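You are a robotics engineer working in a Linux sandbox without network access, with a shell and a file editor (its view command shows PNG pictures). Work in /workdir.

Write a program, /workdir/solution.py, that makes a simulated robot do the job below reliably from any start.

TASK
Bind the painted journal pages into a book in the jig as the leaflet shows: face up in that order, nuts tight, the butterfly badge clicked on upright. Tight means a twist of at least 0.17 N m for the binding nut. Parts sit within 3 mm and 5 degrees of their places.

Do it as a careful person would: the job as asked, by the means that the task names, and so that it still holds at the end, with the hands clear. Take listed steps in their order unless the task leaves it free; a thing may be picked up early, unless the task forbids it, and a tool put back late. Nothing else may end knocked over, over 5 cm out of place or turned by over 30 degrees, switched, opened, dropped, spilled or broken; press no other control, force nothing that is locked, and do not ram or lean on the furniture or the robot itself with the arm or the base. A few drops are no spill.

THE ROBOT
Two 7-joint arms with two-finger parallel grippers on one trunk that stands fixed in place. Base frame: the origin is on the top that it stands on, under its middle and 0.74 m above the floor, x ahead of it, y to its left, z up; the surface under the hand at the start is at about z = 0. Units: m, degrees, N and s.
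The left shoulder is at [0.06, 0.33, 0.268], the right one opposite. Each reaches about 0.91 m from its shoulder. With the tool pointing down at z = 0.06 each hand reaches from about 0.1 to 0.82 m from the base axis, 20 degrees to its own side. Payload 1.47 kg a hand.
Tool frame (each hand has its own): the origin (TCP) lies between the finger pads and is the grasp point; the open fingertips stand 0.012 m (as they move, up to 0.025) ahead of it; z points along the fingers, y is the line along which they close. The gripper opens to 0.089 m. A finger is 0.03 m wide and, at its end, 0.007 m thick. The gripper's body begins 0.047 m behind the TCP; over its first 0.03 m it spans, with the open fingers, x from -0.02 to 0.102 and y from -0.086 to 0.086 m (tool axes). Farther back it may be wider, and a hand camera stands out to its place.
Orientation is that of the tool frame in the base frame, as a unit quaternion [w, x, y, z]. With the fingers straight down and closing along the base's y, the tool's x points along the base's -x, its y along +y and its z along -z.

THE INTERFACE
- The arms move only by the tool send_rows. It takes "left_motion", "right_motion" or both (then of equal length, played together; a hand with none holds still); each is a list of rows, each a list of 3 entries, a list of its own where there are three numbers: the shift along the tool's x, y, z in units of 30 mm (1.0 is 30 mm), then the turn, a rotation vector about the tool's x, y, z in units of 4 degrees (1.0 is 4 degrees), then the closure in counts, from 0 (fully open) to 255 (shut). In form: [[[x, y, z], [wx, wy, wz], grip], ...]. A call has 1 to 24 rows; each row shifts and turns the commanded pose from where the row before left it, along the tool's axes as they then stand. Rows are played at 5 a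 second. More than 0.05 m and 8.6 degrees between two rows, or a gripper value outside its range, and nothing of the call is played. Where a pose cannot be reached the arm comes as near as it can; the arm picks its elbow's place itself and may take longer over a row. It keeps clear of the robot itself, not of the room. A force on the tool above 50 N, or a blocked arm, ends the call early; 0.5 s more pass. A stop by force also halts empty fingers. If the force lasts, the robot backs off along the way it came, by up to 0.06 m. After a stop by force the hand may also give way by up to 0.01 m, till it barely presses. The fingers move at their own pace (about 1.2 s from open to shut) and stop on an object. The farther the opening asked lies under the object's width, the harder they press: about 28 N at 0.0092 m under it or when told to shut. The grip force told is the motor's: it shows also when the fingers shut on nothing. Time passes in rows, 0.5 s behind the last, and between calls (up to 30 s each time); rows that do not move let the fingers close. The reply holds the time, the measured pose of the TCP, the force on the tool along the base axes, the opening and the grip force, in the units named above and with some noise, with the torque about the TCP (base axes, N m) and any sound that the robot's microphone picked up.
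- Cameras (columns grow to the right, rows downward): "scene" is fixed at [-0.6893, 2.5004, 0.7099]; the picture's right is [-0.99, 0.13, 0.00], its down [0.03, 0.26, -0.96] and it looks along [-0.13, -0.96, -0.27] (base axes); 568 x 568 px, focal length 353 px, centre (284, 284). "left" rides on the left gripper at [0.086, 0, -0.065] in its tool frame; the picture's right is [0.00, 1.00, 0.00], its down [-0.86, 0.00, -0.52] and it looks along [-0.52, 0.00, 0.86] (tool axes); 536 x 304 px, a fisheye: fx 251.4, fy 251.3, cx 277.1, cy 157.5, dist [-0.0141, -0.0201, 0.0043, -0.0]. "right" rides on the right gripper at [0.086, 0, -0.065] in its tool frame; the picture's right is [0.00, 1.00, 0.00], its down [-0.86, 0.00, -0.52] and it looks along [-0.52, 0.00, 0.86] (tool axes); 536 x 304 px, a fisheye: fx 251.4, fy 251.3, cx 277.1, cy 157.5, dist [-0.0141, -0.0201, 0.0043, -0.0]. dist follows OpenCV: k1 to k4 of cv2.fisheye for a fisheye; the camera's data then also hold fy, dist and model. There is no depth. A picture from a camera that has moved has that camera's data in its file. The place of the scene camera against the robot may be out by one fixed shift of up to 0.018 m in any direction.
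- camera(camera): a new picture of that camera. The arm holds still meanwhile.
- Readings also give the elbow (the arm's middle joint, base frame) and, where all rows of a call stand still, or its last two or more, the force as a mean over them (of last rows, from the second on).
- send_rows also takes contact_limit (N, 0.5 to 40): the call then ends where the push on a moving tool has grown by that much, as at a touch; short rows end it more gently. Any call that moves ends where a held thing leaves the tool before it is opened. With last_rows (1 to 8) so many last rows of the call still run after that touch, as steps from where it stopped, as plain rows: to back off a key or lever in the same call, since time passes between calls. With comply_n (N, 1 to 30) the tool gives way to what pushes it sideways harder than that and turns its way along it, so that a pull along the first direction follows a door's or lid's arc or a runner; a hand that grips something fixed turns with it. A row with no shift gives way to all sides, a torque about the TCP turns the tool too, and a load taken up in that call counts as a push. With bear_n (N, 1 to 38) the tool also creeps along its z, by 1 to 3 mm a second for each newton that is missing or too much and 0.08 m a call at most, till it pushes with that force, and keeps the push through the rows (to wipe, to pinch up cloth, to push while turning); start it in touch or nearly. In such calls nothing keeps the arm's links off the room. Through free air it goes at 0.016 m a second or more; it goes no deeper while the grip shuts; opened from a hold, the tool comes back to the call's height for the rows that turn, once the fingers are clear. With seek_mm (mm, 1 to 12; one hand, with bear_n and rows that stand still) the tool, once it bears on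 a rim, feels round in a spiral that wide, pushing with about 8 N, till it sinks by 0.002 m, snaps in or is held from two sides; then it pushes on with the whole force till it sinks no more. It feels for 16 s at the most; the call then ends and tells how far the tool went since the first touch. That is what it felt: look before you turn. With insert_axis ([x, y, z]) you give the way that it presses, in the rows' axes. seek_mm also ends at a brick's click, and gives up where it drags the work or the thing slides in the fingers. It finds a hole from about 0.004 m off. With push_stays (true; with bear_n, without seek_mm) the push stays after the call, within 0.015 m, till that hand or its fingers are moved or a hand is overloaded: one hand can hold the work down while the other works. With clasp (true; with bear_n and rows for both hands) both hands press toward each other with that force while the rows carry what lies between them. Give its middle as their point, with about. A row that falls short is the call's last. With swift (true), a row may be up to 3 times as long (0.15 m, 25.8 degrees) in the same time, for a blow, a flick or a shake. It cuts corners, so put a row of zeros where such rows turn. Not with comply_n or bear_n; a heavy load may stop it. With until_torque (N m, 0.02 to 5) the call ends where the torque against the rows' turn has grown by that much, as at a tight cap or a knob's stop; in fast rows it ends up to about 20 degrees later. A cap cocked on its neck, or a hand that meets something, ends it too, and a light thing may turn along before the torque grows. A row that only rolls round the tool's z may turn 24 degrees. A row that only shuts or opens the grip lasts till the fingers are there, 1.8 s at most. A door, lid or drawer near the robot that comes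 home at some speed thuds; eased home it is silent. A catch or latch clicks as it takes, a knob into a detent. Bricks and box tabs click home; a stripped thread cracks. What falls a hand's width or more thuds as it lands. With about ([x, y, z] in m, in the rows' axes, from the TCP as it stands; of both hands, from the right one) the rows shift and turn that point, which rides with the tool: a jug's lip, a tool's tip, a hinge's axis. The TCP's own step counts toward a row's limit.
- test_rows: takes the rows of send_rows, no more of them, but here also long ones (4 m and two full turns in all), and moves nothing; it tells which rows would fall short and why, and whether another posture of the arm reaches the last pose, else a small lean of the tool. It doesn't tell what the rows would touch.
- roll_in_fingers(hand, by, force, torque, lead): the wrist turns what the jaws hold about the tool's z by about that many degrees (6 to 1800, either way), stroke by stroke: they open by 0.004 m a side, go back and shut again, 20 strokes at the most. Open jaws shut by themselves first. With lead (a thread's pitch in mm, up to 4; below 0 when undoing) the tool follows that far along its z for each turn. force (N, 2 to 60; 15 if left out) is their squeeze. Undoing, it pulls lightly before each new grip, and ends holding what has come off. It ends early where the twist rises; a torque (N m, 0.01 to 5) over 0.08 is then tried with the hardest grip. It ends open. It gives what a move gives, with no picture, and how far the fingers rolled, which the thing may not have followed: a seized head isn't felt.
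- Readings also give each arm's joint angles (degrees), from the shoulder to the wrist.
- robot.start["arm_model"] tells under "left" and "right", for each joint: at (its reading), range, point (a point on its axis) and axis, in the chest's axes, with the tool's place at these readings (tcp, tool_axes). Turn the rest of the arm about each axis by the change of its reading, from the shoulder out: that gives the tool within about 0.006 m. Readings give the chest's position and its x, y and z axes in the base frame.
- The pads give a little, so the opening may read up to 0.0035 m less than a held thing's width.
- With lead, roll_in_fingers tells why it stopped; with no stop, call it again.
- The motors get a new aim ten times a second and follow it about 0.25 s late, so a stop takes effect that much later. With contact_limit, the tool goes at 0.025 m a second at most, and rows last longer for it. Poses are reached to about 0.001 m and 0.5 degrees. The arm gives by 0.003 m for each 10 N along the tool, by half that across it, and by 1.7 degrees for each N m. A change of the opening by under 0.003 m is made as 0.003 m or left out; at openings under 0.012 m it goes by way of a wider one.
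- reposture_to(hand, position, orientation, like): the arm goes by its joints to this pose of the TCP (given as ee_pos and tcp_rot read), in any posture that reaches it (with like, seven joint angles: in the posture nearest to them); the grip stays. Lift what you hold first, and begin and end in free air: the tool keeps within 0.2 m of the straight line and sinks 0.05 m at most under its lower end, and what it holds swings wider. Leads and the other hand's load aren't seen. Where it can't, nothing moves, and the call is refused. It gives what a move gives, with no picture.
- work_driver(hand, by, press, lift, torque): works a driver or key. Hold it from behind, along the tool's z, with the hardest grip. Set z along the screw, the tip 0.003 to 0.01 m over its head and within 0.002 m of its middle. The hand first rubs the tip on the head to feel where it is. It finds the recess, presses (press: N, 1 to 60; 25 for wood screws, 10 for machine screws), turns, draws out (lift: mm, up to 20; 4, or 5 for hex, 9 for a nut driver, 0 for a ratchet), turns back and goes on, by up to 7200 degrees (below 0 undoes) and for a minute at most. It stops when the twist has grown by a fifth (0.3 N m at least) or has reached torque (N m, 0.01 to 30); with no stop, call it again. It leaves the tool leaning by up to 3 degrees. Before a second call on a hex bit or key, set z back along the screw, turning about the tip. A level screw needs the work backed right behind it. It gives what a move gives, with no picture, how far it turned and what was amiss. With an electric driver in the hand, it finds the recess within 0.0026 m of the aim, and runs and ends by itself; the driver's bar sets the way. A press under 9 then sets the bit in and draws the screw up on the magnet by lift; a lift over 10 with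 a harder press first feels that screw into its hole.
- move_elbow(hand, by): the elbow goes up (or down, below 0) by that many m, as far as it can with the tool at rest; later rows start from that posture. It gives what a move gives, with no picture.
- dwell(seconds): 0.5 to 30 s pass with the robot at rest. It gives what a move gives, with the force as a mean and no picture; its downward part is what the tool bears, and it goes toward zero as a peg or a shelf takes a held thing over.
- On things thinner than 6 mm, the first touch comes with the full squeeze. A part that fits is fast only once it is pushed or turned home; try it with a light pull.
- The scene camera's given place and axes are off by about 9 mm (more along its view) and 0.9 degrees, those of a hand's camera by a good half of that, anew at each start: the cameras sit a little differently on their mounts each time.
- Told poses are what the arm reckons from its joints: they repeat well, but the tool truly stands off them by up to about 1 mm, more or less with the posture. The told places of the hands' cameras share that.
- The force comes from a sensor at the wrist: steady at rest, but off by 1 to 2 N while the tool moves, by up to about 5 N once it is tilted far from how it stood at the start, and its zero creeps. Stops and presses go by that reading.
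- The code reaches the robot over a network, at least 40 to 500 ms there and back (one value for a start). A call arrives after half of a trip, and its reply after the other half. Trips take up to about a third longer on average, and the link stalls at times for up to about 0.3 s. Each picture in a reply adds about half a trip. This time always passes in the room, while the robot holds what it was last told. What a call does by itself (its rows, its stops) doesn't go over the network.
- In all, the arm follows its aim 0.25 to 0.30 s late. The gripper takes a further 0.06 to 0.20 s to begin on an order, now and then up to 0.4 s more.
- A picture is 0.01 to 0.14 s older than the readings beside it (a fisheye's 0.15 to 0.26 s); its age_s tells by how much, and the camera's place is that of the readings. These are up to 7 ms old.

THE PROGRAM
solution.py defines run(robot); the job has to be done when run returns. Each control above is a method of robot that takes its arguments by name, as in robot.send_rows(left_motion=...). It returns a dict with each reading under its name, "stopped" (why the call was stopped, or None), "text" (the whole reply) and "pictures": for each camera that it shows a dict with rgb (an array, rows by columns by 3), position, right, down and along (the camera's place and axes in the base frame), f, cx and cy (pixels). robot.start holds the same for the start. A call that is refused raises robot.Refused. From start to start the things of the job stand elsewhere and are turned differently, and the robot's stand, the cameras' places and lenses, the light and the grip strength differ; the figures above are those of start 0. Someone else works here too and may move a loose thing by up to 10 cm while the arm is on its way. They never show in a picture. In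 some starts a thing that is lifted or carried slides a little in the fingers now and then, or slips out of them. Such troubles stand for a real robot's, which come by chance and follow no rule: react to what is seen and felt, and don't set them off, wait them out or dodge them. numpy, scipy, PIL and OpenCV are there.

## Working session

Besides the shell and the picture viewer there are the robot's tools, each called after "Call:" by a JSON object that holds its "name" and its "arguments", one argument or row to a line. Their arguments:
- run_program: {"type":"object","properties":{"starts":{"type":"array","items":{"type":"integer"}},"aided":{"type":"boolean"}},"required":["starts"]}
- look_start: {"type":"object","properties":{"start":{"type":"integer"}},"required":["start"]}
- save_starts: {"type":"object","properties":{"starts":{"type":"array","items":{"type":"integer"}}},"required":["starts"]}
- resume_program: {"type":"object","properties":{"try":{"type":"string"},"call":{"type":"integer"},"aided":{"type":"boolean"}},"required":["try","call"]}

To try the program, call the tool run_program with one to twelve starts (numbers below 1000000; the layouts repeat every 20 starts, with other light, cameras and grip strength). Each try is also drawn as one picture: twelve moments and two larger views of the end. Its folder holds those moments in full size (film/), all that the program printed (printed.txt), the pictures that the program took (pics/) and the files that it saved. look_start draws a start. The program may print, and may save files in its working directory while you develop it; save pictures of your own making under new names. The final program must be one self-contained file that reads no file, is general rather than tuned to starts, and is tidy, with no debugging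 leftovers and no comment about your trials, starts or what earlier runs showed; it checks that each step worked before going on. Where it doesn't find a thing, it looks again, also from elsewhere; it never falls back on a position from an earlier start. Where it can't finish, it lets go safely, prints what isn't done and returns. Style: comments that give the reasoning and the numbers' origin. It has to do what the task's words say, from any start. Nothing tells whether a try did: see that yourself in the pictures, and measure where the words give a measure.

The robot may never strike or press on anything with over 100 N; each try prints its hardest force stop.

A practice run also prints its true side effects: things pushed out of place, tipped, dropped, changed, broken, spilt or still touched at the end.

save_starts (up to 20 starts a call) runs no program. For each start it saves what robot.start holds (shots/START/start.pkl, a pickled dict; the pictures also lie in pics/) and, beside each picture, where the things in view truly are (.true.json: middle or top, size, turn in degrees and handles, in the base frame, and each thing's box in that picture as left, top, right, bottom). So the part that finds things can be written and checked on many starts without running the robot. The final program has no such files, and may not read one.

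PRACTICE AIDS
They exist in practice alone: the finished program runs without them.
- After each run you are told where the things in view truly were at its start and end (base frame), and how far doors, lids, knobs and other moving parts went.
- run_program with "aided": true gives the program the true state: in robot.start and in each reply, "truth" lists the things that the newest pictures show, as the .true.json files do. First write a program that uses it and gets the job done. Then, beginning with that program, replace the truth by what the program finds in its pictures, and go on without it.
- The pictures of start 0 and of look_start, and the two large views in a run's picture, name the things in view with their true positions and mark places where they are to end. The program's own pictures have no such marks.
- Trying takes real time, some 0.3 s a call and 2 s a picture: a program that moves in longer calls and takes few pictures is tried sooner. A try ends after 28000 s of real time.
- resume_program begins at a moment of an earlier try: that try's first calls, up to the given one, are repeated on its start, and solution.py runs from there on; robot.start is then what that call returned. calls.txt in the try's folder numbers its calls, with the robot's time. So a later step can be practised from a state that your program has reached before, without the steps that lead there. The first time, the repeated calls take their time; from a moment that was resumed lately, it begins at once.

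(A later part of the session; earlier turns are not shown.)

```bash
cd /workdir && cat src/c_view.py src/d_parts.py
```

```text
# ---------------------------------------------------------------------------------------------
# Pictures
# ---------------------------------------------------------------------------------------------
class Lens:
    """What a hand's camera gets wrong."""

    def __init__(self):
        self.reset()

    def reset(self):
        self.offset = np.zeros(6)             # from its told place: shift (m) and turn (rad), in its own axes
        self.gain = np.ones(3, np.float32)    # takes out its colour cast and that of the light


class View:
    """A hand camera's picture, with the means to go between it and the base frame."""

    def __init__(self, picture, arm):
        self.lens = arm.lens
        self.told_position = np.array(picture["position"], float)
        self.told_axes = np.array([picture["right"], picture["down"], picture["along"]], float).T
        self.focal = np.array([picture["f"], picture["fy"]])
        self.middle = np.array([picture["cx"], picture["cy"]])
        self.distortion = np.array(picture["dist"], float)
        self.rgb = cv2.GaussianBlur(np.asarray(picture["rgb"], np.float32), (0, 0), 0.6)
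        self.free = self.unblocked(arm)

    def camera(self, offset=None):
        offset = self.lens.offset if offset is None else offset
        return Frame(self.told_position, self.told_axes).moved(offset)

    def project(self, points, offset=None):
        q = self.camera(offset).local(points)
        radius = np.hypot(q[..., 0], q[..., 1]) + 1e-12
        angle = np.arctan2(radius, q[..., 2])
        bent = angle * np.polyval([*self.distortion[::-1], 1], angle ** 2)
        return self.middle + self.focal * q[..., :2] * (bent / radius)[..., None]

    def unblocked(self, arm):
        """1 where the picture shows the scene, 0 on the robot and outside the lens's circle."""
        free = np.zeros(self.rgb.shape[:2], np.uint8)
        cv2.circle(free, tuple(int(v) for v in self.middle), int(self.focal[0]), 1, -1)
        hand = arm.measured()
        for finger in finger_points(hand.opening):
            for part in (finger[:40], finger[32:]):
                hull = cv2.convexHull(np.int32(self.project(hand.p + part @ hand.R.T)))
                cv2.fillPoly(free, [hull], 0)
                cv2.polylines(free, [hull], True, 0, 9)
        for some_arm, count in ((arm, FROM_WRIST.start), (arm.other, None)):
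            points, radii = some_arm.chain.balls(some_arm.joints()[None])
            for point, radius in zip(points[0, :count], radii):
                q = self.camera().local(point)
                if q[2] > radius:
                    size = self.focal[0] * np.arcsin(radius / np.linalg.norm(q))
                    cv2.circle(free, tuple(int(v) for v in self.project(point)), int(size), 0, -1)
        return free.astype(np.float32)

    def sample(self, pixels):
        """Colours at an array (rows, columns, 2) of pixels, and whether each shows the scene."""
        u, v = np.float32(np.moveaxis(pixels, -1, 0))
        return (cv2.remap(self.rgb, u, v, cv2.INTER_CUBIC, borderMode=cv2.BORDER_REPLICATE) * self.lens.gain,
                cv2.remap(self.free, u, v, cv2.INTER_LINEAR) > 0.99)

    def flat(self, plane, half, pitch):
        """The picture laid onto a plane: [i, j] shows plane.point((grid_x[i], grid_y[j]))."""
        grid = np.stack(np.meshgrid(*[np.arange(-round(h / pitch), round(h / pitch) + 1) * pitch for h in half],
                                    indexing="ij"), -1)
        return (*self.sample(self.project(plane.point(grid))), grid)


def tints(rgb):
    """Log brightness, redness and yellowness. A shadow changes only the first, so it weighs less."""
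    r, g, b = np.moveaxis(np.log(np.maximum(rgb, 0) + 12), -1, 0)
    return np.stack([0.5 * (r + g + b) / 3, r - g, (r + g) / 2 - b], -1).astype(np.float32)


def peaks(score, least, apart):
    """Indices of the local maxima above least, the highest first."""
    top = cv2.dilate(score, np.ones((apart, apart), np.uint8))
    return sorted(map(tuple, np.argwhere((score >= top) & (score > least))), key=lambda i: -score[i])


def find_rectangles(view, plane, half, reach, yaws, pitch, least=0.5):
    """Rectangles of a known size within reach of plane's origin: (score, frame), the best first.

    Each side counts in three pieces, and each piece up to 1 by the step in colour across it: that
    way one strong edge is not enough, and a piece that is hidden does little harm.
    """
    found = []
    size = np.round(np.array(half) / pitch).astype(int)
    for yaw in yaws:
        frame = Frame(plane.p, plane.R @ turn(Z, yaw))
        span = np.abs(turn(Z, yaw)[:2, :2]) @ reach + half + 3 * pitch
        rgb, free, grid = view.flat(frame, span, pitch)
        colour = tints(rgb)
        score, pieces = 0, 0
        for axis in (0, 1):
            step = np.roll(colour, 1, axis) - np.roll(colour, -1, axis)
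            step *= (np.roll(free, 1, axis) & np.roll(free, -1, axis))[..., None]
            count = 3 if size[1 - axis] > size[axis] / 2 else 1
            length = 2 * size[1 - axis] // count
            mean = cv2.blur(step, (length, 1) if axis == 0 else (1, length))
            strength = np.linalg.norm(mean, axis=-1)
            strength /= strength + 0.1
            for side, along in product((-1, 1), np.arange(count) - count // 2):
                score = score + np.roll(strength, (side * size[axis], along * length), (axis, 1 - axis))
                pieces += 1
        inner = (slice(size[0] + 2, -size[0] - 2), slice(size[1] + 2, -size[1] - 2))
        score, grid = score[inner] / pieces, grid[inner]
        found += [(score[i], Frame(frame.point(grid[i]), frame.R)) for i in peaks(score, least, 9)]
    return strongest(found, 0.012)


def find_discs(view, plane, radius, reach, least=0.3):
    """Discs of a known size within reach of plane's origin: (score, frame), the best first.

    An edge counts as far as it runs round the middle, so that mere pattern scores little.
    """
    pitch = 0.001
    rgb, free, grid = view.flat(plane, np.asarray(reach) + radius + 3 * pitch, pitch)
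    colour = cv2.GaussianBlur(tints(rgb), (0, 0), 0.8)
    dx, dy = (np.roll(colour, 1, axis) - np.roll(colour, -1, axis) for axis in (0, 1))
    xx, xy, yy = (np.sum(a * b, -1) * free for a, b in ((dx, dx), (dx, dy), (dy, dy)))
    score, normals = 0, circle(radius, count=24).normals
    for c, s in normals:
        radial = np.sqrt(np.abs(c * c * xx + 2 * c * s * xy + s * s * yy))
        strength = np.maximum(radial - np.sqrt(np.abs(xx + yy - radial ** 2)), 0)
        shift = (-round(radius * c / pitch), -round(radius * s / pitch))
        score = score + np.roll(strength / (strength + 0.04), shift, (0, 1))
    rim = round(radius / pitch) + 2
    inner = (slice(rim, -rim),) * 2
    score, grid = np.float32(score * free / len(normals))[inner], grid[inner]
    return [(score[i], Frame(plane.point(grid[i]), plane.R)) for i in peaks(score, least, 11)]


def strongest(found, apart):
    kept = []
    for item in sorted(found, key=lambda item: -item[0]):
        if all(np.linalg.norm(item[1].p - other[1].p) > apart for other in kept):
            kept.append(item)
    return kept


class Outline(NamedTuple):
    """Points on the edges of a part's top face, their outward normals, and the depth of the wall below."""
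    points: np.ndarray
    normals: np.ndarray
    walls: np.ndarray

    def __add__(self, other):
        return Outline(*[np.concatenate(pair) for pair in zip(self, other)])

    def seen_from(self, frame, camera):
        """The points in the base frame; where a wall faces the camera, its foot is the edge seen."""
        facing = np.sum((frame.local(camera)[:2] - self.points) * self.normals, 1) > 0
        return np.column_stack([self.points, -self.walls * facing])


def rectangle(half, wall, share=0.9):
    points, normals = [], []
    for axis, side in product((0, 1), (-1, 1)):
        for s in np.linspace(-share, share, max(4, int(half[1 - axis] / 0.0025))):
            points.append(np.roll([side * half[axis], s * half[1 - axis]], axis))
            normals.append(np.roll([side, 0], axis))
    return Outline(np.array(points), np.array(normals, float), np.full(len(points), wall))


def circle(radius, wall=0.0, centre=(0, 0), count=16):
    angles = np.arange(count) * 2 * np.pi / count
    normals = np.column_stack([np.cos(angles), np.sin(angles)])
    return Outline(centre + radius * normals, normals, np.full(count, wall))


def hole(radius, centre=(0, 0), count=16):
    """Seen from above, a hole's edge is its upper rim all round; the normals point into it."""
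    rim = circle(radius, 0.0, centre, count)
    return rim._replace(normals=-rim.normals)


def find_edges(view, outline, frame, offset, reach):
    """Look across the outline, up to reach pixels to each side, for the edge that it stands for.

    Coming from the part's own face, that is the first clear edge: stronger ones may lie behind it.
    """
    local = outline.seen_from(frame, view.camera(offset).p)
    pixels = view.project(frame.point(local), offset)
    tangents = np.column_stack([-outline.normals[:, 1], outline.normals[:, 0], 0 * outline.walls])
    along = view.project(frame.point(local + 0.001 * tangents), offset) - pixels
    across = along[:, ::-1] * [-1, 1] / np.linalg.norm(along, axis=1, keepdims=True)
    steps = np.arange(-reach - 1, reach + 1.1, 0.5)
    rgb, free = view.sample(pixels[:, None] + steps[:, None] * across[:, None])
    slope = np.linalg.norm(rgb[:, 2:] - rgb[:, :-2], axis=-1)
    before, peak, after = slope[:, :-2], slope[:, 1:-1], slope[:, 2:]
    faint = 0.04 * np.median(view.rgb)   # about twice the grain
    clear = (peak >= before) & (peak >= after) & (peak > np.maximum(faint, 0.3 * slope.max(1, keepdims=True)))
    first = np.argmax(clear, 1)
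    before, peak, after = (a[np.arange(len(first)), first] for a in (before, peak, after))
    found = free.all(1) & clear.any(1)
    shift = steps[first + 2] + 0.25 * found * (after - before) / (2 * peak - before - after + 1e-6)
    return local, pixels + shift[:, None] * across, across, found * peak ** 2 / (peak ** 2 + faint ** 2), free.all(1)


def fit(views, outline, frame, spread, lens_spread=None, reaches=(4, 2, 1.5)):
    """Lay an outline onto the edges in the views, starting from frame.

    spread holds how far the six numbers of the pose may be off (0: known). With lens_spread the
    camera's offset is found, too. Returns the frame, the share of the visible outline that lies
    on an edge, and the offset.
    """
    scale = np.concatenate([spread, np.zeros(6) if lens_spread is None else lens_spread])
    first_offset, x = views[0].lens.offset, np.zeros(12)

    def state(x):
        return frame.moved((x * scale)[:6]), first_offset + (x * scale)[6:]

    def misses(x, edges):
        pose, offset = state(x)
        return np.concatenate([np.sum((view.project(pose.point(local), offset) - target) * across, 1)
                               for view, (local, target, across, _, _) in zip(views, edges)])

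    for reach in reaches:
        edges = [find_edges(view, outline, *state(x), reach) for view in views]
        weight = np.concatenate([edge[3] for edge in edges])
        for _ in range(4):
            miss = misses(x, edges)
            J = np.column_stack([(misses(x + 1e-3 * e, edges) - miss) / 1e-3 if s else 0 * miss
                                 for e, s in zip(np.eye(12), scale)])
            # Half a pixel of scatter; points far off the rest lie on some other edge.
            w = weight / 0.5 ** 2 / (1 + (miss / (reach / 3)) ** 2) ** 2
            x = x - np.linalg.solve(J.T @ (w[:, None] * J) + np.eye(12), J.T @ (w * miss) + x)
    visible = sum(edge[4].sum() for edge in edges)
    share = np.sum(weight * (np.abs(misses(x, edges)) < 0.8)) / max(visible, len(weight) / 2)
    return state(x)[0], share, state(x)[1]


def flat_spread(shift, degrees):
    return np.array([shift, shift, 0, 0, 0, np.radians(degrees)])


def patch(view, frame, points):
    """The colours at points of a frame's plane, as far as they are visible."""
    rgb, free = view.sample(view.project(frame.point(points)).reshape(1, -1, 2))
    return rgb[free]


# ---------------------------------------------------------------------------------------------
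# Finding the parts
# ---------------------------------------------------------------------------------------------
def calibrate(views, near, more_views):
    """Find the camera's true offset from pictures of the back cover with the wrist rolled between them.

    The cover's size and height are known, so each picture tells where the camera was against it;
    only one offset makes the cover come out at the same place in all. Returns that place, or None.
    The board around it shows the colour cast.
    """
    half, thick = SHEETS["back cover"]
    top = REST_TOP + thick
    outline = outline_of("back cover")
    seen = []
    for view in views:
        # A camera that sits higher than told makes the cover seem lower, so try several heights.
        found = [item for dz in np.arange(-0.027, 0.028, 0.003) for item in find_rectangles(
            view, level(near.p, top + dz, near.yaw), np.full(2, half), np.full(2, 0.035), (-1.5, 0, 1.5), 0.002)]
        if not found:
            return None
        best = max(found, key=lambda item: item[0])[1]
        seen.append(fit([view], outline, best, np.array([0.005, 0.005, 0.005, 0.01, 0.01, 0.02]))[0])
    cover = level(np.mean([frame.p for frame in seen], 0), top, np.mean([frame.yaw for frame in seen]))
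    lens = views[0].lens
    lens.offset[:3] += np.mean([(cover.p - frame.p) @ view.told_axes for view, frame in zip(views, seen)], 0)
    lens_spread = np.array([0.005] * 3 + [0.01] * 3)
    cover, share, lens.offset = fit(views, outline, cover, flat_spread(0.01, 3), lens_spread, (4, 3, 2, 1.5))
    if share < 0.6:
        return None
    # Rolling cannot tell a turned cover from a camera turned round the wrist; views from elsewhere can.
    cover, _, lens.offset = fit(views + more_views, outline, cover, flat_spread(0.002, 1), lens_spread, (3, 2, 2))
    wood = np.median(np.vstack([patch(view, level(cover.p, BOARD_TOP), disc_points(0.11, 0.125)) for view in views + more_views]), 0)
    lens.gain *= WOOD * wood[1] / wood
    return cover


def disc_points(inner, outer, centre=(0, 0)):
    return np.vstack([circle(radius, centre=centre).points for radius in np.linspace(inner, outer, 3)])


def hole_darkness(view, frame, centre, radius):
    """By what share the darkest spot near centre is darker than the face around it."""
    spot, face = (patch(view, frame, disc_points(*span, centre)) for span in ((0, radius), (radius + 0.003, radius + 0.005)))
    if len(spot) < 48 or len(face) < 24:
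        return 0.0
    return 1 - np.percentile(spot.mean(1), 15) / np.percentile(face.mean(1) + 1, 30)


def is_brown(view, frame):
    """The strip has 1.3 to 1.5 times as much red as green; the wood has 1.1, the covers 1, the red page over 2."""
    face = patch(view, frame, np.array(list(product(np.linspace(-0.025, 0.025, 11), (-0.004, 0, 0.004)))))
    return len(face) > 10 and 1.2 < np.median(face[:, 0] / (face[:, 1] + 1)) < 1.75


def sheet_name(view, frame, least=0.45):
    """Tell the sheets apart by their colour against the light wood and table, if that share of the face shows."""
    grid = np.array(list(product(np.linspace(-0.1, 0.1, 41), repeat=2)))
    reach = np.abs(grid).max(1)
    face, around = patch(view, frame, grid[reach < 0.058]), patch(view, frame, grid[reach > 0.08])
    if len(face) < least * np.sum(reach < 0.058) or len(around) < 100:
        return None
    red, green, blue = np.median(face, 0)
    light = np.percentile(around.mean(1), 70)
    if red > 1.7 * green:
        return "red page"
    if green > 1.3 * red:
        return "teal page"
    if blue < 0.5 * green:
        return "yellow page"
    if max(red, green, blue) < 0.6 * light:
        label = np.mean(face.mean(1) > (red + green + blue) / 3 + 0.3 * light)
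        return "front cover" if label > 0.03 else "back cover"
    return "white page" if blue > 0.82 * red else None


def brass_outlines(view, plane, reach, pitch=0.001):
    """Convex outlines, as points on the plane, of the nut-sized patches that are far yellower than the wood."""
    rgb, free, grid = view.flat(plane, np.asarray(reach) + 0.025, pitch)
    if not free.any():
        return []
    yellow = tints(rgb)[..., 2]
    brass = np.uint8(free & (yellow > max(np.percentile(yellow[free], 75), 0.25) + 0.28))
    gap = round(0.006 / pitch) | 1   # a highlight may cut the patch in two
    brass = cv2.morphologyEx(brass, cv2.MORPH_CLOSE, np.ones((gap, gap), np.uint8))
    hulls = [cv2.convexHull(line)[:, 0] for line in cv2.findContours(brass, cv2.RETR_EXTERNAL, cv2.CHAIN_APPROX_SIMPLE)[0]]
    return [plane.point(grid[hull[:, 1], hull[:, 0]]) for hull in hulls
            if 0.0002 < cv2.contourArea(hull) * pitch ** 2 < 0.001 and np.ptp(hull, axis=0).max() * pitch < 0.04]


def find_nuts(view, plane, reach):
    """Nuts: (score, frame). Where their top mirrors a lamp the hole shows; else they look brass."""
    found = []
    for score, frame in find_discs(view, plane, NUT_RADIUS, reach, 0.6):
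        face, around = (patch(view, frame, disc_points(*span)) for span in ((0.005, 0.010), (0.018, 0.024)))
        if len(face) < 40 or len(around) < 24:
            continue
        (_, red, yellow), ground = tints(np.median(face, 0)), tints(np.median(around, 0))
        dark = hole_darkness(view, frame, (0, 0), 0.003)
        if (yellow > ground[2] + 0.3 or dark > 0.4) and -0.1 < red < 0.6:
            found.append((score + max(dark, 0.4), frame))
    return found


GUESS = 0.5   # a score below that of any nut that shows as a disc


def find_nuts_anyhow(view, plane, reach):
    """Also those that lie aslant or stand on their rim, and are no discs; these are mere guesses."""
    outlines = brass_outlines(view, Frame(plane.p - NUT_HEIGHT / 2 * Z, plane.R), reach)
    return find_nuts(view, plane, reach) + [(GUESS, level((line.min(0) + line.max(0)) / 2, plane.p[2])) for line in outlines]


def nut_pose(views, near):
    """The frame of a nut that lies anyhow, by its silhouettes in two views; None if they do not fit a nut.

    Each tangent of a silhouette gives a plane through the camera that touches the nut. For a given
    axis, that is linear in the nut's middle; so all axes are tried. The frame's y comes out level.
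    """
    normals, offsets = [], []
    for view in views:
        outlines = brass_outlines(view, level(near, near[2]), (0.015, 0.015), 0.0005)
        if not outlines:
            return None
        outline, camera = min(outlines, key=lambda points: np.linalg.norm(points.mean(0) - near)), view.camera().p
        for way in np.pad(circle(1, count=24).normals, ((0, 0), (0, 1))):
            normal = np.cross(np.cross(Z, way), camera - outline[np.argmax(outline @ way)])
            normals.append(normal / np.linalg.norm(normal))
            offsets.append(normals[-1] @ camera)
    normals = np.array(normals)
    turns = np.array([turn(Z, yaw) @ turn(Y, tilt) for tilt in range(0, 91, 5) for yaw in range(0, 360, 5)])
    along = np.abs(normals @ turns[:, :, 2].T)
    wanted = np.array(offsets)[:, None] - NUT_RADIUS * np.sqrt(1 - along ** 2) - NUT_HEIGHT / 2 * along
    # The fourth unknown is by how much the blur widens the silhouettes.
    system = np.column_stack([normals, np.ones(len(normals))])
    middles, misfits = np.linalg.lstsq(system, wanted, rcond=None)[:2]
    best = np.argmin(misfits)
    if np.sqrt(misfits[best] / len(normals)) > 0.0007:
        return None
    return Frame(middles[:3, best] + NUT_HEIGHT / 2 * turns[best][:, 2], turns[best])


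def blueness(rgb):
    return np.clip(-tints(rgb)[..., 2], 0, 0.5) * 2


def find_badges(view, plane, reach):
    """Badges: (score, frame). A light disc with a blue butterfly that leaves its rim free."""
    found = []
    for score, frame in find_discs(view, plane, BADGE_FACE, reach, 0.45):
        middle, rim = (patch(view, frame, disc_points(*span)) for span in ((0.004, 0.010), (0.017, 0.0185)))
        if len(middle) > 40 and len(rim) > 24:
            blue = blueness(middle).mean() - blueness(np.median(rim, 0))
            if blue > 0.3:
                found.append((score + blue, frame))
    return found


def find_strips(view, plane, reach, yaws, pitch):
    """Spine strips: (score, frame). A narrow bar of dark brown with a darker hole near each end."""
    found = []
    for score, frame in find_rectangles(view, plane, STRIP_HALF, reach, yaws, pitch, 0.55):
        holes = min(hole_darkness(view, frame, (x, 0), HOLE_RADIUS) for x in (-HOLE_ALONG, HOLE_ALONG))
        if holes > 0.1 and is_brown(view, frame):
            found.append((score + holes, frame))
    return found


def outline_of(name):
    if name == "back cover":   # the jig's fences hide its corners, and the posts its holes
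        return rectangle(np.full(2, SHEETS[name][0]), SHEETS[name][1], share=0.6)
    if name == NUT:
        return circle(NUT_RADIUS, NUT_HEIGHT, count=32)
    if name == BADGE:
        return circle(BADGE_FACE, count=48)
    if name == STRIP:
        half, thick, across = STRIP_HALF, STRIP_THICK, 0.0
    else:
        half, thick, across = np.full(2, SHEETS[name][0]), SHEETS[name][1], HOLE_ACROSS
    return rectangle(half, thick) + hole(HOLE_RADIUS, (-HOLE_ALONG, across)) + hole(HOLE_RADIUS, (HOLE_ALONG, across))


def find_sheets_anyhow(view, name, centre, reach):
    """Guesses at a fallen sheet, which may be turned and tilted; on a coarse grid it still passes for a square."""
    found = [item for z in (0.012, 0.024, 0.036, 0.048) for item in find_rectangles(
        view, level(centre, z), np.full(2, SHEETS[name][0]), reach, np.arange(-45, 45, 4), 0.004)]
    return [(GUESS * score, frame) for score, frame in strongest(found, 0.012)[:40] if sheet_name(view, frame) == name]


def sheet_pose(views, name, near):
    """The frame of a sheet that lies anyhow, face up, by its edges in two views; None if they do not show."""
    half, thick = SHEETS[name]
    camera, found = views[0].camera().p, []
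    tilts = [np.eye(3)] + [turn(turn(Z, way) @ X, tilt) for tilt in (7, 14, 21, 28) for way in range(0, 360, 30)]
    for z, tilt in product(np.arange(0.012, 0.066, 0.006), tilts):
        middle = camera + (near.p - camera) * (camera[2] - z) / (camera[2] - near.p[2])
        plane = Frame(middle, tilt @ turn(Z, near.yaw))
        found += find_rectangles(views[0], plane, np.full(2, half), np.full(2, 0.016), (-6, -3, 0, 3, 6), 0.002, 0.4)[:1]
    if not found:
        return None
    spread = np.array([0.005, 0.005, 0.005, 0.1, 0.1, 0.05])
    fits = [fit(views, rectangle(np.full(2, half), thick), frame, spread, reaches=(5, 3, 2, 1.5))
            for _, frame in sorted(found, key=lambda item: -item[0])[:12]]
    square = max(fits, key=lambda result: result[1])[0]
    # The holes tell which of the four edges is the spine.
    fits = [fit(views, outline_of(name), Frame(square.p, square.R @ turn(Z, 90 * k)), spread, reaches=(2, 1.5)) for k in range(4)]
    frame, share, _ = max(fits, key=lambda result: result[1])
    return frame if share > 0.5 else None


def fit_posts(views, book):
    """Where the book's middle lies by the posts, or None if they do not show.

    Only the far side of a post's top stands out against the cover; the near side runs into its shank.
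    The brass glitters, so its edge is sought from outside, like that of a hole.
    """
    rims = hole(POST_RADIUS, (-HOLE_ALONG, HOLE_ACROSS), 32) + hole(POST_RADIUS, (HOLE_ALONG, HOLE_ACROSS), 32)
    start, frames = level(book.p, POST_TOP, book.yaw), []
    for view in views:
        to_camera = start.local(view.camera().p)[:2] - rims.points
        far = np.sum(to_camera * rims.normals, 1) > 0.2 * np.linalg.norm(to_camera, axis=1)
        frame, share, _ = fit([view], Outline(*[column[far] for column in rims]), start, flat_spread(0.002, 1), reaches=(4, 3, 2))
        if share > 0.5:
            frames.append(frame)
    if not frames:
        return None
    return level(np.mean([frame.p for frame in frames], 0), POST_TOP, np.mean([frame.yaw for frame in frames]))


def butterfly_heading(view, frame):
    """The frame turned so that its x points where the butterfly's head does.

    The butterfly's mirror line gives the direction; its fore wings reach out farther than the hind
    ones, which tells head from tail.
    """
    count, radii = 720, np.arange(0.002, 0.0175, 0.0005)
    ways = circle(1, count=count).normals

    def mirror_line(middle):
        colour = tints(view.sample(view.project(Frame(middle, frame.R).point(radii[:, None, None] * ways)))[0])
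        face = np.median(colour[colour[..., 0] >= np.percentile(colour[..., 0], 70)], 0)
        wings = np.minimum(np.linalg.norm(colour - face, axis=-1), 0.5) * np.sqrt(radii[:, None])
        # A ring folded onto itself about the angle a gives the ring's convolution with itself at 2a.
        folded = np.fft.irfft((np.fft.rfft(wings) ** 2).sum(0))
        line = np.argmax(folded) * 180 / count
        forward = wings[radii > 0.012].sum(0) @ ways @ turn(Z, line)[:2, 0] > 0
        return folded.max() / np.sum(wings ** 2), frame.R @ turn(Z, line if forward else line + 180)

    # Half a millimetre beside the true line, the angle comes out 2 degrees off; so the line is sought sideways, too.
    across = mirror_line(frame.p)[1][:, 1]
    lines = [mirror_line(frame.p + aside * across) for aside in np.linspace(-0.001, 0.001, 11)]
    return Frame(frame.p, max(lines, key=lambda line: line[0])[1])


def find_back_cover(views):
    """Roughly where the back cover lies, by cameras that are not calibrated yet and may be 2 cm off."""
    half, thick = SHEETS["back cover"]
    seen = {"back cover": [], "front cover": []}
    for view in views:
        found = [item for dz in np.arange(-0.024, 0.025, 0.008) for item in find_rectangles(
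            view, level(view.camera().p, REST_TOP + thick + dz), np.full(2, half), np.array([0.15, 0.2]), np.arange(-9, 10, 3), 0.002, 0.7)]
        for score, frame in strongest(found, 0.07):
            seen.get(sheet_name(view, frame), []).append((score, frame))
    # With its label hidden, the front cover looks the same.
    fronts = [frame.p for _, frame in seen["front cover"]]
    backs = [item for item in seen["back cover"] if all(np.linalg.norm((item[1].p - p)[:2]) > 0.06 for p in fronts)]
    return max(backs, key=lambda item: item[0])[1] if backs else None
```

```bash
cd /workdir && cat src/e_bench.py
```

```text
# ---------------------------------------------------------------------------------------------
# What stands on the table
# ---------------------------------------------------------------------------------------------
@dataclass(eq=False)
class Part:
    name: str
    frame: Frame
    score: float = 0.0

    def middle(self):
        return self.solid().centre

    def tilt(self):
        return np.degrees(np.arccos(min(abs(self.frame.R[2, 2]), 1)))

    def solid(self):
        if self.name in SHEETS:
            (half, height), radius = SHEETS[self.name], 0.0
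            half = (half, half)
        else:
            width, height = SMALL_PARTS[self.name]
            half, radius = (STRIP_HALF, 0.0) if self.name == STRIP else ((0, 0), width / 2)
        return Solid(self.frame.point([0, 0, -height / 2]), (*half, height / 2), self.frame.R, radius)


class Bench:
    """Where the things were last seen, and the room that they take up."""

    def __init__(self):
        self.jig = None      # its middle, turned with the board
        self.rests = []      # the blocks under the sheets and the strip
        self.homes = {}      # each sheet's frame as it lay on its rest at first
        self.loose = []      # parts that lie about
        self.bound = []      # parts that are in the book

    def board(self):
        return upright(self.jig.point(-JIG_ON_BOARD), BOARD_HALF, 0, BOARD_TOP, self.jig.R)

    def grounds(self):
        """What a part may lie on."""
        table = upright((0.3, 0), (1, 1), -0.1, 0)
        jig = upright(self.jig.p, (JIG_HALF, JIG_HALF), 0, FENCE_TOP, self.jig.R)
        return [table, self.board(), jig, *self.rests, *[part.solid() for part in self.bound if part.name in SHEETS]]

    def surroundings(self):
        """The leaflet leans back by 27 degrees just behind the board; pictures and a rag lie off its ends.

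        The wall stands 0.41 m behind the jig's middle, with a pinboard on it.
        """
        lean = self.jig.R @ turn(Y, 27)
        foot = at_height(self.jig.point([0.205, 0]), 0)
        return [Solid(foot + lean @ [0.1, 0, 0.15], (0.1, 0.25, 0.16), lean),
                upright(self.jig.point([0.41, 0]), (0.2, 0.7), 0, 0.02, self.jig.R),
                upright(self.jig.point([0.485, 0]), (0.1, 1), 0, 1, self.jig.R),
                upright(self.jig.point([0.15, 0.64]), (0.25, 0.2), 0, 0.045, self.jig.R)]

    def solids(self, without=None):
        if self.jig is None:   # nothing is found yet: the parts are all low, leaflet and wall stand at the back
            return [upright((0.3, 0), (1, 1), -0.1, 0), upright((0.3, 0), (0.18, 0.6), 0, POST_TOP),
                    Solid(np.array([0.6, 0, 0.09]), (0.1, 0.4, 0.16), turn(Y, 27)), upright((0.72, 0), (0.1, 1), 0, 1)]
        posts = [upright(self.jig.point([x, HOLE_ACROSS]), (0, 0), 0, POST_TOP, radius=0.004)
                 for x in (-HOLE_ALONG, HOLE_ALONG)]
        parts = [part.solid() for part in self.loose + self.bound if part is not without]
        return [*self.grounds(), *self.surroundings(), *posts, *parts]

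    def ground_under(self, p):
        return max(solid.centre[2] + solid.half[2] for solid in self.grounds()
                   if solid.distance(at_height(p, solid.centre[2])) <= 0)

    def resting(self, name, middle, R):
        """The frame of a small part with axes R, let down to the ground under its middle."""
        (width, height), up = SMALL_PARTS[name], min(abs(R[2, 2]), 1)
        z = self.ground_under(middle) + height / 2 * up + width / 2 * np.sqrt(1 - up ** 2)
        return Frame(at_height(middle, z) + height / 2 * R[:, 2], R)

    def book_top(self):
        return max(part.frame.p[2] for part in self.bound if part.name in SHEETS)

    def note_rests(self, part):
        """The blocks are hidden under the part that they carry, so their place is taken from it."""
        frame = part.frame
        if part.name in SHEETS:
            self.homes[part.name] = frame
            self.rests.append(upright(frame.p, (REST_HALF, REST_HALF), 0, REST_TOP, frame.R))
        elif part.name == STRIP:
            self.rests += [upright(frame.point([x, 0]), (0.005, 0.016), 0, STRIP_REST_TOP, frame.R) for x in (-0.043, 0.043)]

    def free_homes(self, part):
        """Where a sheet may be laid: on its own rest, or on one whose sheet is in the book already."""
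        names = [part.name] + [other.name for other in self.bound if other.name in self.homes]
        return [level(self.homes[name].p, REST_TOP + SHEETS[part.name][1], self.homes[name].yaw) for name in names]

    def explains(self, view, p):
        """Whether what the view shows at p is a painted sheet or one of the things around the board."""
        camera = view.camera().p
        for part in self.loose:
            if part.name in SHEETS:
                near, far = part.frame.local(camera), part.frame.local(p)
                crossing = near + (far - near) * near[2] / (near[2] - far[2])
                if np.abs(crossing[:2]).max() < SHEETS[part.name][0] + 0.003:
                    return True
        return any(solid.distance(at_height(p, 0.01)) < 0 for solid in self.surroundings())

    def in_line_with_posts(self, view, p):
        """The posts are of brass as well, and so are the nuts that are on them already."""
        camera = view.camera().p
        way = (p - camera) / np.linalg.norm(p - camera)
        posts = [at_height(self.jig.point([x, HOLE_ACROSS]), POST_TOP - 0.005) for x in (-HOLE_ALONG, HOLE_ALONG)]
        return np.linalg.norm(np.cross(posts - camera, way), axis=1).min() < NUT_RADIUS

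    def on_board_edge(self, p, ground):
        """There a part may lie at the board's height or at the table's."""
        return ground <= BOARD_TOP and abs(self.board().distance(at_height(p, BOARD_TOP / 2)) - 0.004) < 0.008

    def detect(self, view, name, centre, reach, anyhow=False):
        """Parts of that name that the view shows within reach of centre, the likeliest first.

        With anyhow, guesses at nuts and sheets that do not lie flat are among them.
        """
        reach, found = np.broadcast_to(reach, 2), []
        if name in SHEETS:
            half, thick = SHEETS[name]
            plane = level(centre, REST_TOP + thick, self.jig.yaw)
            found = [item for item in find_rectangles(view, plane, np.full(2, half), reach, np.arange(-20, 21, 2.5), 0.002, 0.6)
                     if sheet_name(view, item[1]) == name]
            if anyhow and not found:
                found = find_sheets_anyhow(view, name, centre, reach)
        elif name == STRIP:
            for ground in (STRIP_REST_TOP, BOARD_TOP, self.book_top()):
                found += find_strips(view, level(centre, ground + STRIP_THICK), reach, np.arange(-90, 90, 3), 0.002)
        else:
            finder = find_badges if name == BADGE else find_nuts_anyhow if anyhow else find_nuts
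            for ground in (0, BOARD_TOP, REST_TOP, self.book_top()):
                found += [(score, frame) for score, frame in finder(view, level(centre, ground + SMALL_PARTS[name][1]), reach)
                          if -0.007 < self.ground_under(frame.p) - ground < 0.007 or self.on_board_edge(frame.p, ground)]
        if name not in SHEETS:
            found = [item for item in found if not self.explains(view, item[1].p)]
        if name == NUT:
            found = [item for item in found if not self.in_line_with_posts(view, item[1].p)]
        return [Part(name, frame, score) for score, frame in strongest(found, 0.02)]

    def note(self, parts):
        """Add parts that are not known yet, whether as loose or as bound."""
        for part in sorted(parts, key=lambda part: -part.score):
            same = [other for other in self.loose + self.bound if other.name == part.name]
            apart = 0.02 if part.name == NUT else np.inf
            if all(np.linalg.norm((other.frame.p - part.frame.p)[:2]) > apart for other in same):
                self.loose.append(part)

    def free_place(self, near):
        """A spot of the bare board with room for the strip or a hand, well off both the robot and the leaflet."""
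        grid = self.jig.point(np.array(list(product(np.arange(-0.02, 0.13, 0.01), np.arange(-0.27, 0.28, 0.01)))))
        room = clearance(grid[:, None] * [1, 1, 0] + 0.018 * Z, 0, self.solids()[2:])
        return grid[np.argmax(np.minimum(room, 0.07) - 0.04 * np.linalg.norm(grid - near, axis=1))]


# ---------------------------------------------------------------------------------------------
# Ways to take the parts
# ---------------------------------------------------------------------------------------------
class SheetWay(NamedTuple):
    """The poses by which the hand takes a sheet up, and the grip that comes of it."""
    above: Pose
    before: Pose
    under: Pose
    arc: list
    lifted: Pose
    grip: Frame
    sheet: Frame   # where it lies

    def poses(self):
        return [self.above, self.before, *self.before.toward(self.under, 3), *self.arc]


# A sheet must not be squeezed edge to edge, and its rest is too low for a level hand. So one finger
# goes under an edge from above and tips the sheet up on its rest, until the jaws can shut on its
# faces. Each entry holds: dip of the hand going in, dip when shutting, tip of the sheet (degrees),
# the opening, and how far the finger goes under the edge. Steeper ones need less room behind the
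# edge. A fallen sheet may call for still steeper ones, or for shallow ones that give a poorer hold.
SCOOPS = [(35, 22, 16, 0.025, 0.016), (41, 23, 16, 0.026, 0.015), (47, 25, 17, 0.028, 0.014), (51, 28, 18, 0.028, 0.013)]
TIGHT_SCOOPS = [(55, 42, 34, 0.028, 0.013), (37, 26, 20, 0.022, 0.010), (58, 42, 34, 0.026, 0.009), (38, 30, 24, 0.020, 0.006)]
CARRY_DIP = 10   # a sheet is carried spine down by this much, which keeps the knuckle off the board


def sheet_way(part, quarter, scoop, along, yaw, side):
    """quarter: turns from the fore edge to the edge that is taken; along: where on that edge;
    yaw: turn of the hand in the sheet's plane; side: of its camera."""
    (half, thick), round_to_edge = SHEETS[part.name], turn(Z, 90 * quarter)
    sheet, (opening, depth) = Frame(part.frame.p, part.frame.R @ round_to_edge), scoop[3:]
    # The angles count from the sheet's own plane, and a fallen sheet may be tipped either way already.
    raised = -np.degrees(np.arcsin(sheet.R[2, 1]))
    steep, dip, tip = np.array(scoop[:3]) - min(raised, scoop[2] - 2)
    opening = max(opening, (depth * np.sin(np.radians(steep)) + 0.0075) / max(np.cos(np.radians(steep)), 0.3))   # clears its top
    axes, ahead = turn(Z, yaw) @ np.array([-side * X, side * Z, Y]).T, tip_reach(opening) - depth

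    def finger_under(edge, dip):
        R = sheet.R @ turn(X, -dip)
        return Pose(edge + R @ [0, -ahead, opening / 2], R @ axes, opening)

    edge = sheet.point([along, -half, -thick])
    lever = 2 * half if raised > 3 else half + REST_HALF   # it tips on its own far edge, or on that of its rest
    under = finger_under(edge - 0.002 * Z, steep)
    before = under.shifted(-0.035 * under.R[:, 2])
    # The sheet creeps 3 mm away as it tips, so the finger goes after it.
    arc = [finger_under(edge + sheet.R @ (lever * (Y - turn(X, -tip * s) @ Y) + 0.003 * s * Y), steep + (dip - steep) * s)
           for s in (1 / 3, 2 / 3, 1)]
    grip = Frame(np.array([-along, ahead + half, thick / 2]) @ axes, axes.T @ round_to_edge.T)
    return SheetWay(before.shifted(0.05 * Z), before, under, arc, arc[-1].shifted(0.06 * Z).opened(0), grip, part.frame)


def sheet_over(place, grip, z):
    """The tool pose that holds a sheet over a place, dipped for carrying, with its holes at height z."""
    R = place.R @ turn(X, -CARRY_DIP)
    return grip.tool_for(Frame(at_height(place.point([0, HOLE_ACROSS]), z) - R @ [0, HOLE_ACROSS, 0], R))


def letting_go(tool, sheet, half, floor):
    """Open a little, so that the spine drops; dip the lower finger toward the floor; draw it out."""
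    opened = tool.opened(0.012)
    across = sheet.local(tool.p)[0]
    dipped = opened.turned(turn(sheet.R[:, 0], -14), sheet.point([across, -half, -0.007]))
    tips = dipped.p[2] + finger_points(dipped.opening)[:, :8] @ dipped.R[2]
    dipped = dipped.shifted(-min(0.008, tips.min() - floor - 0.003) * Z)
    return opened, dipped, dipped.shifted(-0.025 * turn(Z, sheet.yaw) @ Y)


def grip_width(name):
    """The least and most that the opening reads on a part: the pads give a little, and two sheets make 5 mm."""
    if name in SHEETS:
        return SHEETS[name][1] - 0.0015, SHEETS[name][1] + 0.0015
    return SMALL_PARTS[name][0] - 0.0035, SMALL_PARTS[name][0] + 0.002


def grasp_from_above(part, yaw, lean=0, aside=0.0, higher=0.0):
    """The open hand round a small part, or None if the pads would not cover its middle.

    lean tips the hand about its closing line; aside and higher take it off the part's middle.
    """
    width, height = SMALL_PARTS[part.name]
    R = turn(Z, yaw) @ turn(Y, lean) @ DOWN
    # The tips' lower corner ends a little above the underside of a part that lies flat.
    rise = min(0.002, height / 4) - height / 2 + 0.015 * abs(R[2, 0]) + higher
    offset = turn(Z, yaw) @ [aside, 0, rise]
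    if part.name != STRIP and (abs(offset @ R[:, 0]) > 0.013 or offset @ R[:, 2] < 0.0003):
        return None
    return Pose(part.middle() + offset - tip_reach(width) * R[:, 2], R, width + 0.016)
```

```bash
cd /workdir && sed -n 1,340p src/f_job.py
```

```text
# ---------------------------------------------------------------------------------------------
# The job
# ---------------------------------------------------------------------------------------------
TRIES = 8
CARRY_HEIGHT = 0.10    # of the TCP with a small part: its underside then passes 12 mm over the posts
TIGHT = 0.24           # N m; the task asks for 0.17, and the pads slip on a nut at about 0.35


class Binder:
    def __init__(self, robot):
        self.bench, self.readings = Bench(), dict(robot.start, clicked=False)
        self.left, self.right = (Arm(robot, hand, self.readings, self.bench.solids) for hand in ("left", "right"))
        self.left.other, self.right.other = self.right, self.left
        self.book = {}        # for each arm, where its own camera and joints put the book
        self.lookout = None   # the left hand's pose over the spine, its posture, and the book seen from there
        self.held = None      # the arm that holds a part, the part, and the grip
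        self.way_back = None  # by which a held sheet goes back on a rest
        self.bound_for_book = False   # whether it is held so that it can go on the posts
        self.surveys = 0
        self.failures = 0     # of the present step

    # Finding things
    def take_survey(self):
        """Pictures of the whole board and of the table by the robot; each time from other stations."""
        shift, swing = [((0, 0), 0), ((-0.04, 0.06), 25), ((0.02, -0.06), -25)][self.surveys % 3]
        self.surveys += 1
        views = {}
        for arm, side in ((self.left, 1), (self.right, -1)):
            arm.other.park()
            views[arm] = []
            for x, y, yaw in ((0.34, 0.13, 0), (0.34, 0.36, 0), (0.19, 0.12, 180), (0.24, 0.45, 180)):
                place = np.array([x + shift[0], side * (y + shift[1]), 0.24])
                poses = [Pose(place, turn(Z, yaw + swing + off) @ turn(Y, 8) @ DOWN) for off in (0, -20, 20, -40, 40)]
                if arm.begin([[pose] for pose in poses], [0, 0.3, 0.3, 0.6, 0.6]) is not None:
                    views[arm].append(arm.picture())
        return views

    def note_survey(self, views, names, anyhow=False):
        """Sheets come first, as their paintings could be taken for the small parts."""
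        self.bench.loose = [part for part in self.bench.loose if part.name not in names]
        for name in sorted(names, key=lambda name: name not in SHEETS):
            self.bench.note([part for view in views[self.left] + views[self.right]
                             for part in self.bench.detect(view, name, view.camera().p, (0.22, 0.3), anyhow)])

    def calibrate_over(self, arm, near, survey):
        """Roll the wrist over the jig to calibrate the camera, and find the posts with it."""
        arm.other.park()
        arm.lens.reset()
        centre = at_height(near.p, 0.15)
        if arm.begin([[Pose(centre, turn(Z, first + 90 * k) @ DOWN) for k in range(4)] for first in range(0, 360, 30)]) is None:
            raise Trouble(f"the {arm.hand} hand cannot be rolled over the jig")
        views = [arm.picture()]
        for _ in range(3):
            arm.play(arm.aim.toward(arm.aim.turned(turn(Z, 90), centre), 4))
            views.append(arm.picture())
        cover = calibrate(views, near, survey)
        if cover is None or fit_posts(views, cover) is None:
            raise Trouble(f"the {arm.hand} camera does not make out the back cover and its posts")
        self.book[arm] = cover

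    def find_everything(self):
        views = self.take_survey()
        all_views = views[self.left] + views[self.right]
        near = find_back_cover(all_views)
        if near is None:
            raise Trouble("the jig with the back cover is not to be seen")
        for arm in (self.right, self.left):
            self.calibrate_over(arm, near, views[arm])
        book = self.book[self.left]
        # The board's long edges tell its turn better than the small cover does.
        board = fit(all_views, rectangle(BOARD_HALF, BOARD_TOP), level(book.point(-JIG_ON_BOARD), BOARD_TOP, book.yaw),
                    flat_spread(0.002, 1), reaches=(5, 4, 4))[0]
        self.bench.jig = level(book.p, REST_TOP, board.yaw)
        self.bench.bound = [Part("back cover", level(book.p, REST_TOP + SHEETS["back cover"][1], book.yaw))]
        self.note_survey(views, [*list(SHEETS)[1:], *SMALL_PARTS])
        self.bench.rests = []
        for part in self.bench.loose:
            self.bench.note_rests(part)
        self.choose_lookout()

    def choose_lookout(self):
        """Put the left camera over the spine line, where it sees both posts and a sheet above them."""
        book = self.book[self.left]
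        camera = at_height(book.point([0, HOLE_ACROSS]), 0.175)
        turns = [book.R @ turn(Z, yaw) @ turn(X, -lean) @ turn(Z, 90) @ DOWN for yaw in (0, -15, 15) for lean in (22, 12)]
        poses = [Pose(camera - R @ CAMERA_ON_TOOL, R, FULL_OPENING) for R in turns]
        index = self.left.begin([[pose] for pose in poses], 0.1 * np.arange(len(poses)))
        if index is None:
            raise Trouble("the left camera cannot be brought over the posts")
        # The posts stand in the back cover, whose long edges give their place better than they do.
        cover, share, _ = fit([self.left.picture()], outline_of("back cover"), book, flat_spread(0.003, 1))
        if share < 0.5:
            raise Trouble("the left camera does not make out the back cover")
        self.lookout = poses[index], self.left.posture, cover

    def go_to_lookout(self):
        """Always in the same posture, so that the arm's own errors are the same as well."""
        pose, posture, _ = self.lookout
        if np.linalg.norm(self.left.aim.p - pose.p) > 1e-4 and not self.left.travel([pose], posture):
            raise Trouble("the left camera cannot be brought over the posts")
        self.left.set_opening(FULL_OPENING)

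    def arms_for(self, part):
        """The arms that may handle a part, the nearer first; the left one has to watch the sheets go on."""
        if part.name in SHEETS:
            return [self.right]
        return [self.left, self.right] if part.frame.p[1] > 0.2 else [self.right, self.left]

    def look_at(self, part, sideways=0.0):
        for arm in self.arms_for(part):
            arm.other.park()
            view = arm.look_at(part.frame.p, 0.2 if part.name in SHEETS else 0.16, sideways)
            if view:
                return view
        raise Trouble(f"no camera can be brought over the {part.name}")

    def examine(self, part):
        """Look at a part from right above and note just how it lies; returns whether it is there.

        It is sought far enough around to be found after a move of 10 cm.
        """
        bench = self.bench
        for _ in range(3):
            aimed, view = part.frame.p, self.look_at(part)
            seen = bench.detect(view, part.name, aimed, 0.12, anyhow=True)
            if not seen:
                return False
            # Of two nuts, the nearer one is meant.
            best = max(seen, key=lambda other: other.score - 15 * (part.name == NUT) * np.linalg.norm((other.frame.p - aimed)[:2]))
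            part.frame = best.frame
            if np.linalg.norm((part.frame.p - aimed)[:2]) < 0.03:
                break
        if part.name in (NUT, BADGE):
            part.frame = bench.resting(part.name, part.frame.p, np.eye(3))
        part.frame, share, _ = fit([view], outline_of(part.name), part.frame, flat_spread(0.003, 2))
        if part.name == BADGE:
            part.frame = butterfly_heading(view, part.frame)
        if part.name in SHEETS and (share < 0.6 or np.linalg.norm(part.frame.p - bench.homes[part.name].p) > 0.005):
            frame = sheet_pose([view, self.look_at(part, sideways=0.09)], part.name, best.frame)   # it is off its rest
            if frame is None:
                return False
            part.frame = frame
        if part.name == NUT and share < 0.7:   # its outline is not round: it may lean on an edge or stand on its rim
            frame = nut_pose([view, self.look_at(part, sideways=0.09)], part.middle())
            if frame is None and best.score <= GUESS:
                return False
            if frame is not None and Part(NUT, frame).tilt() > 12:
                part.frame = bench.resting(NUT, Part(NUT, frame).middle(), frame.R)
        # Nuts that were seen from afar may be misplaced, and one may have been moved to where the fingers are to go.
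        bench.loose = [other for other in bench.loose if other is part or other.name != NUT
                       or np.linalg.norm((other.frame.p - part.frame.p)[:2]) > 0.06]
        bench.note(bench.detect(view, NUT, aimed, 0.12, anyhow=part.name == NUT))
        return True

    def locate(self, name):
        """A loose part of that name, just examined. If none is where it was, the whole table is searched anew."""
        bench = self.bench
        for search in (False, True):
            if search:
                self.note_survey(self.take_survey(), [name], anyhow=True)
            for part in sorted((part for part in bench.loose if part.name == name), key=lambda part: -part.score):
                if self.examine(part):
                    return part
                bench.loose.remove(part)
        raise Trouble(f"no {name} is to be seen")

    def check_still_there(self, arm, part):
        """A last look from just above the part: someone may have moved it while the arm was on its way."""
        view = arm.picture()
        if part.name in SHEETS:
            frame, share, _ = fit([view], outline_of(part.name), part.frame, flat_spread(0.003, 1), reaches=(5, 3, 2))
            there = share > 0.2 and np.linalg.norm(frame.p - part.frame.p) < 0.008
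        else:   # a pixel is about half a millimetre here
            there = any(np.linalg.norm(view.project(other.middle()) - view.project(part.middle())) < 12
                        for other in self.bench.detect(view, part.name, part.frame.p, 0.02, anyhow=True))
        if not there:
            raise Trouble(f"the {part.name} no longer shows where it was")

    def variety(self, count):
        """Costs that make each new attempt at a step prefer other ways than the last one did."""
        return np.random.default_rng(self.failures).uniform(0, 0.15 * min(self.failures, 3), count)

    def check_hold(self):
        arm, part, _ = self.held
        if not arm.holds(*grip_width(part.name)):
            raise Trouble(f"the {arm.hand} hand does not hold the {part.name}")

    # Sheets
    def sheet_ways(self, part, to_book):
        """The ways to take a sheet that keep the hand clear: (cost, way, way back to a rest, path).

        To go on the posts it has to be held well and by its fore edge; to go on a rest, any edge will do.
        """
        book, solids = self.book[self.right], self.bench.solids(without=part)
        quarters, scoops = ((0,), SCOOPS) if to_book else (range(4), SCOOPS + TIGHT_SCOOPS)
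        homes = [Part(part.name, frame) for frame in self.bench.free_homes(part)]
        ways = []
        for quarter in quarters:
            takes = []
            for (rank, scoop), *hold in product(enumerate(scoops), (0, -0.025, 0.025, -0.047, 0.047), (0, -15, 15, -30, 30), (1, -1)):
                way = sheet_way(part, quarter, scoop, *hold)
                gap = hand_clearance(way.poses(), solids).min()
                if gap > 0.0015 and way.under.opening < 0.05:
                    takes.append((0.12 * rank + 5 * abs(hold[0]) + abs(hold[1]) / 60 - 60 * min(gap, 0.004), way, scoop, hold))
            for cost, way, scoop, hold in sorted(takes, key=lambda take: take[0])[:80 if to_book else 30]:
                path = [way.above, way.under, way.arc[-1], way.lifted]
                backs = [sheet_way(home, quarter, (*SCOOPS[2][:3], *scoop[3:]), *hold) for home in homes]
                if to_book:
                    low = sheet_over(book, way.grip, 0.048)
                    release = letting_go(low, way.grip.carried_by(low), SHEETS[part.name][0], self.bench.book_top())
                    if hand_clearance([low, *release], solids).min() > 0.0015:
                        ways.append((cost, way, backs[0], [*path, *self.way_to_book(part, way.grip), low, release[-1]]))
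                else:
                    ways += [(cost + np.linalg.norm(back.under.p - way.under.p), way, back,
                              [*path, back.lifted, back.arc[-1], back.under, back.above])
                             for back in backs if hand_clearance(back.poses(), solids).min() > 0.0015]
        return ways

    def way_to_book(self, part, grip):
        """Poses that bring a sheet, above all parts, to where it waits for the left camera.

        No finger gets under a sheet that has slipped out and lies flat on the bare board. So the way
        leads over the strip's end or the white page and on beside the jig, where an edge would stay up.
        """
        book = self.book[self.right]
        side = np.clip(book.local(part.frame.p)[1], -0.2, 0.2)
        return [sheet_over(book, grip, 0.11).shifted(book.R @ [x, y, 0]) for x, y in ((0.07, side), (0.05, -0.05))]

    def take_sheet(self, arm, part, to_book):
        """Lift a sheet by its faces; returns whether the arm has a way to."""
        arm.other.park()
        ways = self.sheet_ways(part, to_book)
        index = arm.begin([item[3] for item in ways], [item[0] for item in ways] + self.variety(len(ways)))
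        if index is None:
            return False
        _, way, self.way_back, _ = ways[index]
        self.check_still_there(arm, part)
        arm.move(way.above, way.before)
        if not arm.feel(way.under, step=0.005) and np.linalg.norm(arm.aim.p - way.under.p) > 0.003:
            arm.move(way.before)
            raise Trouble(f"the finger met something on its way under the {part.name}")
        arm.play(way.arc)   # in three quick rows: tipped slowly, the sheet hops forward on its rest
        arm.set_opening(0)
        if not arm.holds(*grip_width(part.name)):
            self.withdraw(arm, way)
            raise Trouble(f"the jaws did not shut on the {part.name} alone")
        self.held, self.bound_for_book = (arm, part, way.grip), to_book
        arm.move(way.lifted, step=0.02)
        return True

    def withdraw(self, arm, way):
        arm.set_opening(way.under.opening)
        arm.move(*way.poses()[::-1], step=0.007)

    def return_sheet(self):
        """Lay the held sheet on a rest, by the reverse of the way that it would be taken from there."""
        (arm, part, _), way = self.held, self.way_back
        height = max(arm.aim.p[2], way.lifted.p[2])
        arm.move(arm.aim.raised_to(height), way.lifted.raised_to(height))
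        arm.move(way.arc[-1].opened(0), step=0.01)
        self.held, part.frame = None, way.sheet
        self.withdraw(arm, way)

    def fetch_sheet(self, name):
        part = self.locate(name)
        if self.take_sheet(self.right, part, to_book=True):
            return
        if not any(self.take_sheet(arm, part, to_book=False) for arm in (self.left, self.right)):
            raise Trouble(f"there is no way to get a finger under the {name}")
        self.return_sheet()
        if not (self.examine(part) and self.take_sheet(self.right, part, to_book=True)):
            raise Trouble(f"the {name} did not come to lie on a rest")

    def see_held_sheet(self, search):
        """Correct the grip by what the left camera shows of the sheet."""
        arm, part, grip = self.held
        view, tool = self.left.picture(), arm.measured()
        guess, outline = grip.carried_by(tool), outline_of(part.name)
        starts = [guess]
        if search:
            found = find_rectangles(view, guess, np.full(2, SHEETS[part.name][0]), np.full(2, 0.02), np.arange(-12, 13, 1.5), 0.001, 0.2)
            starts += [frame for _, frame in found[:3]]
        spread = np.array([0.003, 0.003, 0.003, 0.02, 0.02, 0.03])
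        frame, share, _ = max((fit([view], outline, start, spread, reaches=(6, 3, 2, 1.5)) for start in starts), key=lambda r: r[1])
        if share < 0.4:
            raise Trouble(f"the left camera does not make out the {part.name} in the hand")
        self.held = arm, part, frame.in_hand(tool)
        return frame

    def thread_sheet(self):
        """Bring the held sheet's holes over the posts and lower it onto them, all by sight.

        The sheet gives in the pinch, so the wrist cannot feel whether the posts have gone in.
        """
        arm, part, grip = self.held
        book = self.lookout[2]
        arm.move(*self.way_to_book(part, grip))
        self.check_hold()
        part.frame = grip.carried_by(arm.aim)   # the left arm is to keep clear of it
        self.go_to_lookout()
        if self.failures % 2:   # a miss may have shifted the back cover, which has 1 mm of play in the jig
            book = fit_posts([self.left.picture()], book) or book
        arm.move(sheet_over(book, grip, POST_TOP + 0.018))
        self.see_held_sheet(search=True)
        holes = np.array([[-HOLE_ALONG, HOLE_ACROSS], [HOLE_ALONG, HOLE_ACROSS]])
        for allowed in np.linspace(0.0006, 0.001, 6):   # the holes have 1 mm to spare
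            arm.settle(sheet_over(book, self.held[2], POST_TOP + 0.007))
            miss = self.see_held_sheet(search=False).point(holes) - book.point(holes)
            if np.linalg.norm(miss[:, :2], axis=1).max() < allowed:
                break
        else:
            raise Trouble(f"the holes of the {part.name} do not come to rest over the posts")
        grip, over = self.held[2], arm.aim
        arm.feel(over.shifted(-0.011 * Z), step=0.002)
        if self.see_held_sheet(search=False).point(holes)[:, 2].max() > POST_TOP - 0.001:
            self.held = arm, part, grip
            arm.move(over.shifted(0.01 * Z))
            raise Trouble(f"the {part.name} did not go onto the posts")
        arm.feel(over.shifted(-0.019 * Z), step=0.002)

    def release_sheet(self):
        arm, part, grip = self.held
        book, (half, thick) = self.lookout[2], SHEETS[part.name]
        sheet, floor = grip.carried_by(arm.aim), self.bench.book_top()
        opened, dipped, back = letting_go(arm.aim, sheet, half, floor)
        self.held = None
        self.bench.loose.remove(part)
        self.bench.bound.append(Part(part.name, level(book.p, floor + thick, book.yaw)))
        arm.set_opening(opened.opening)
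        arm.feel(dipped, step=0.002)
        arm.feel(back, step=0.005)
        arm.play([arm.aim.shifted(turn(Z, sheet.yaw) @ [0, -0.01, 0.015])])
        arm.lift_to(0.15)

    def bind_sheet(self, name):
        if self.bench.bound[-1].name != name:
            if not self.held:
                self.fetch_sheet(name)
```

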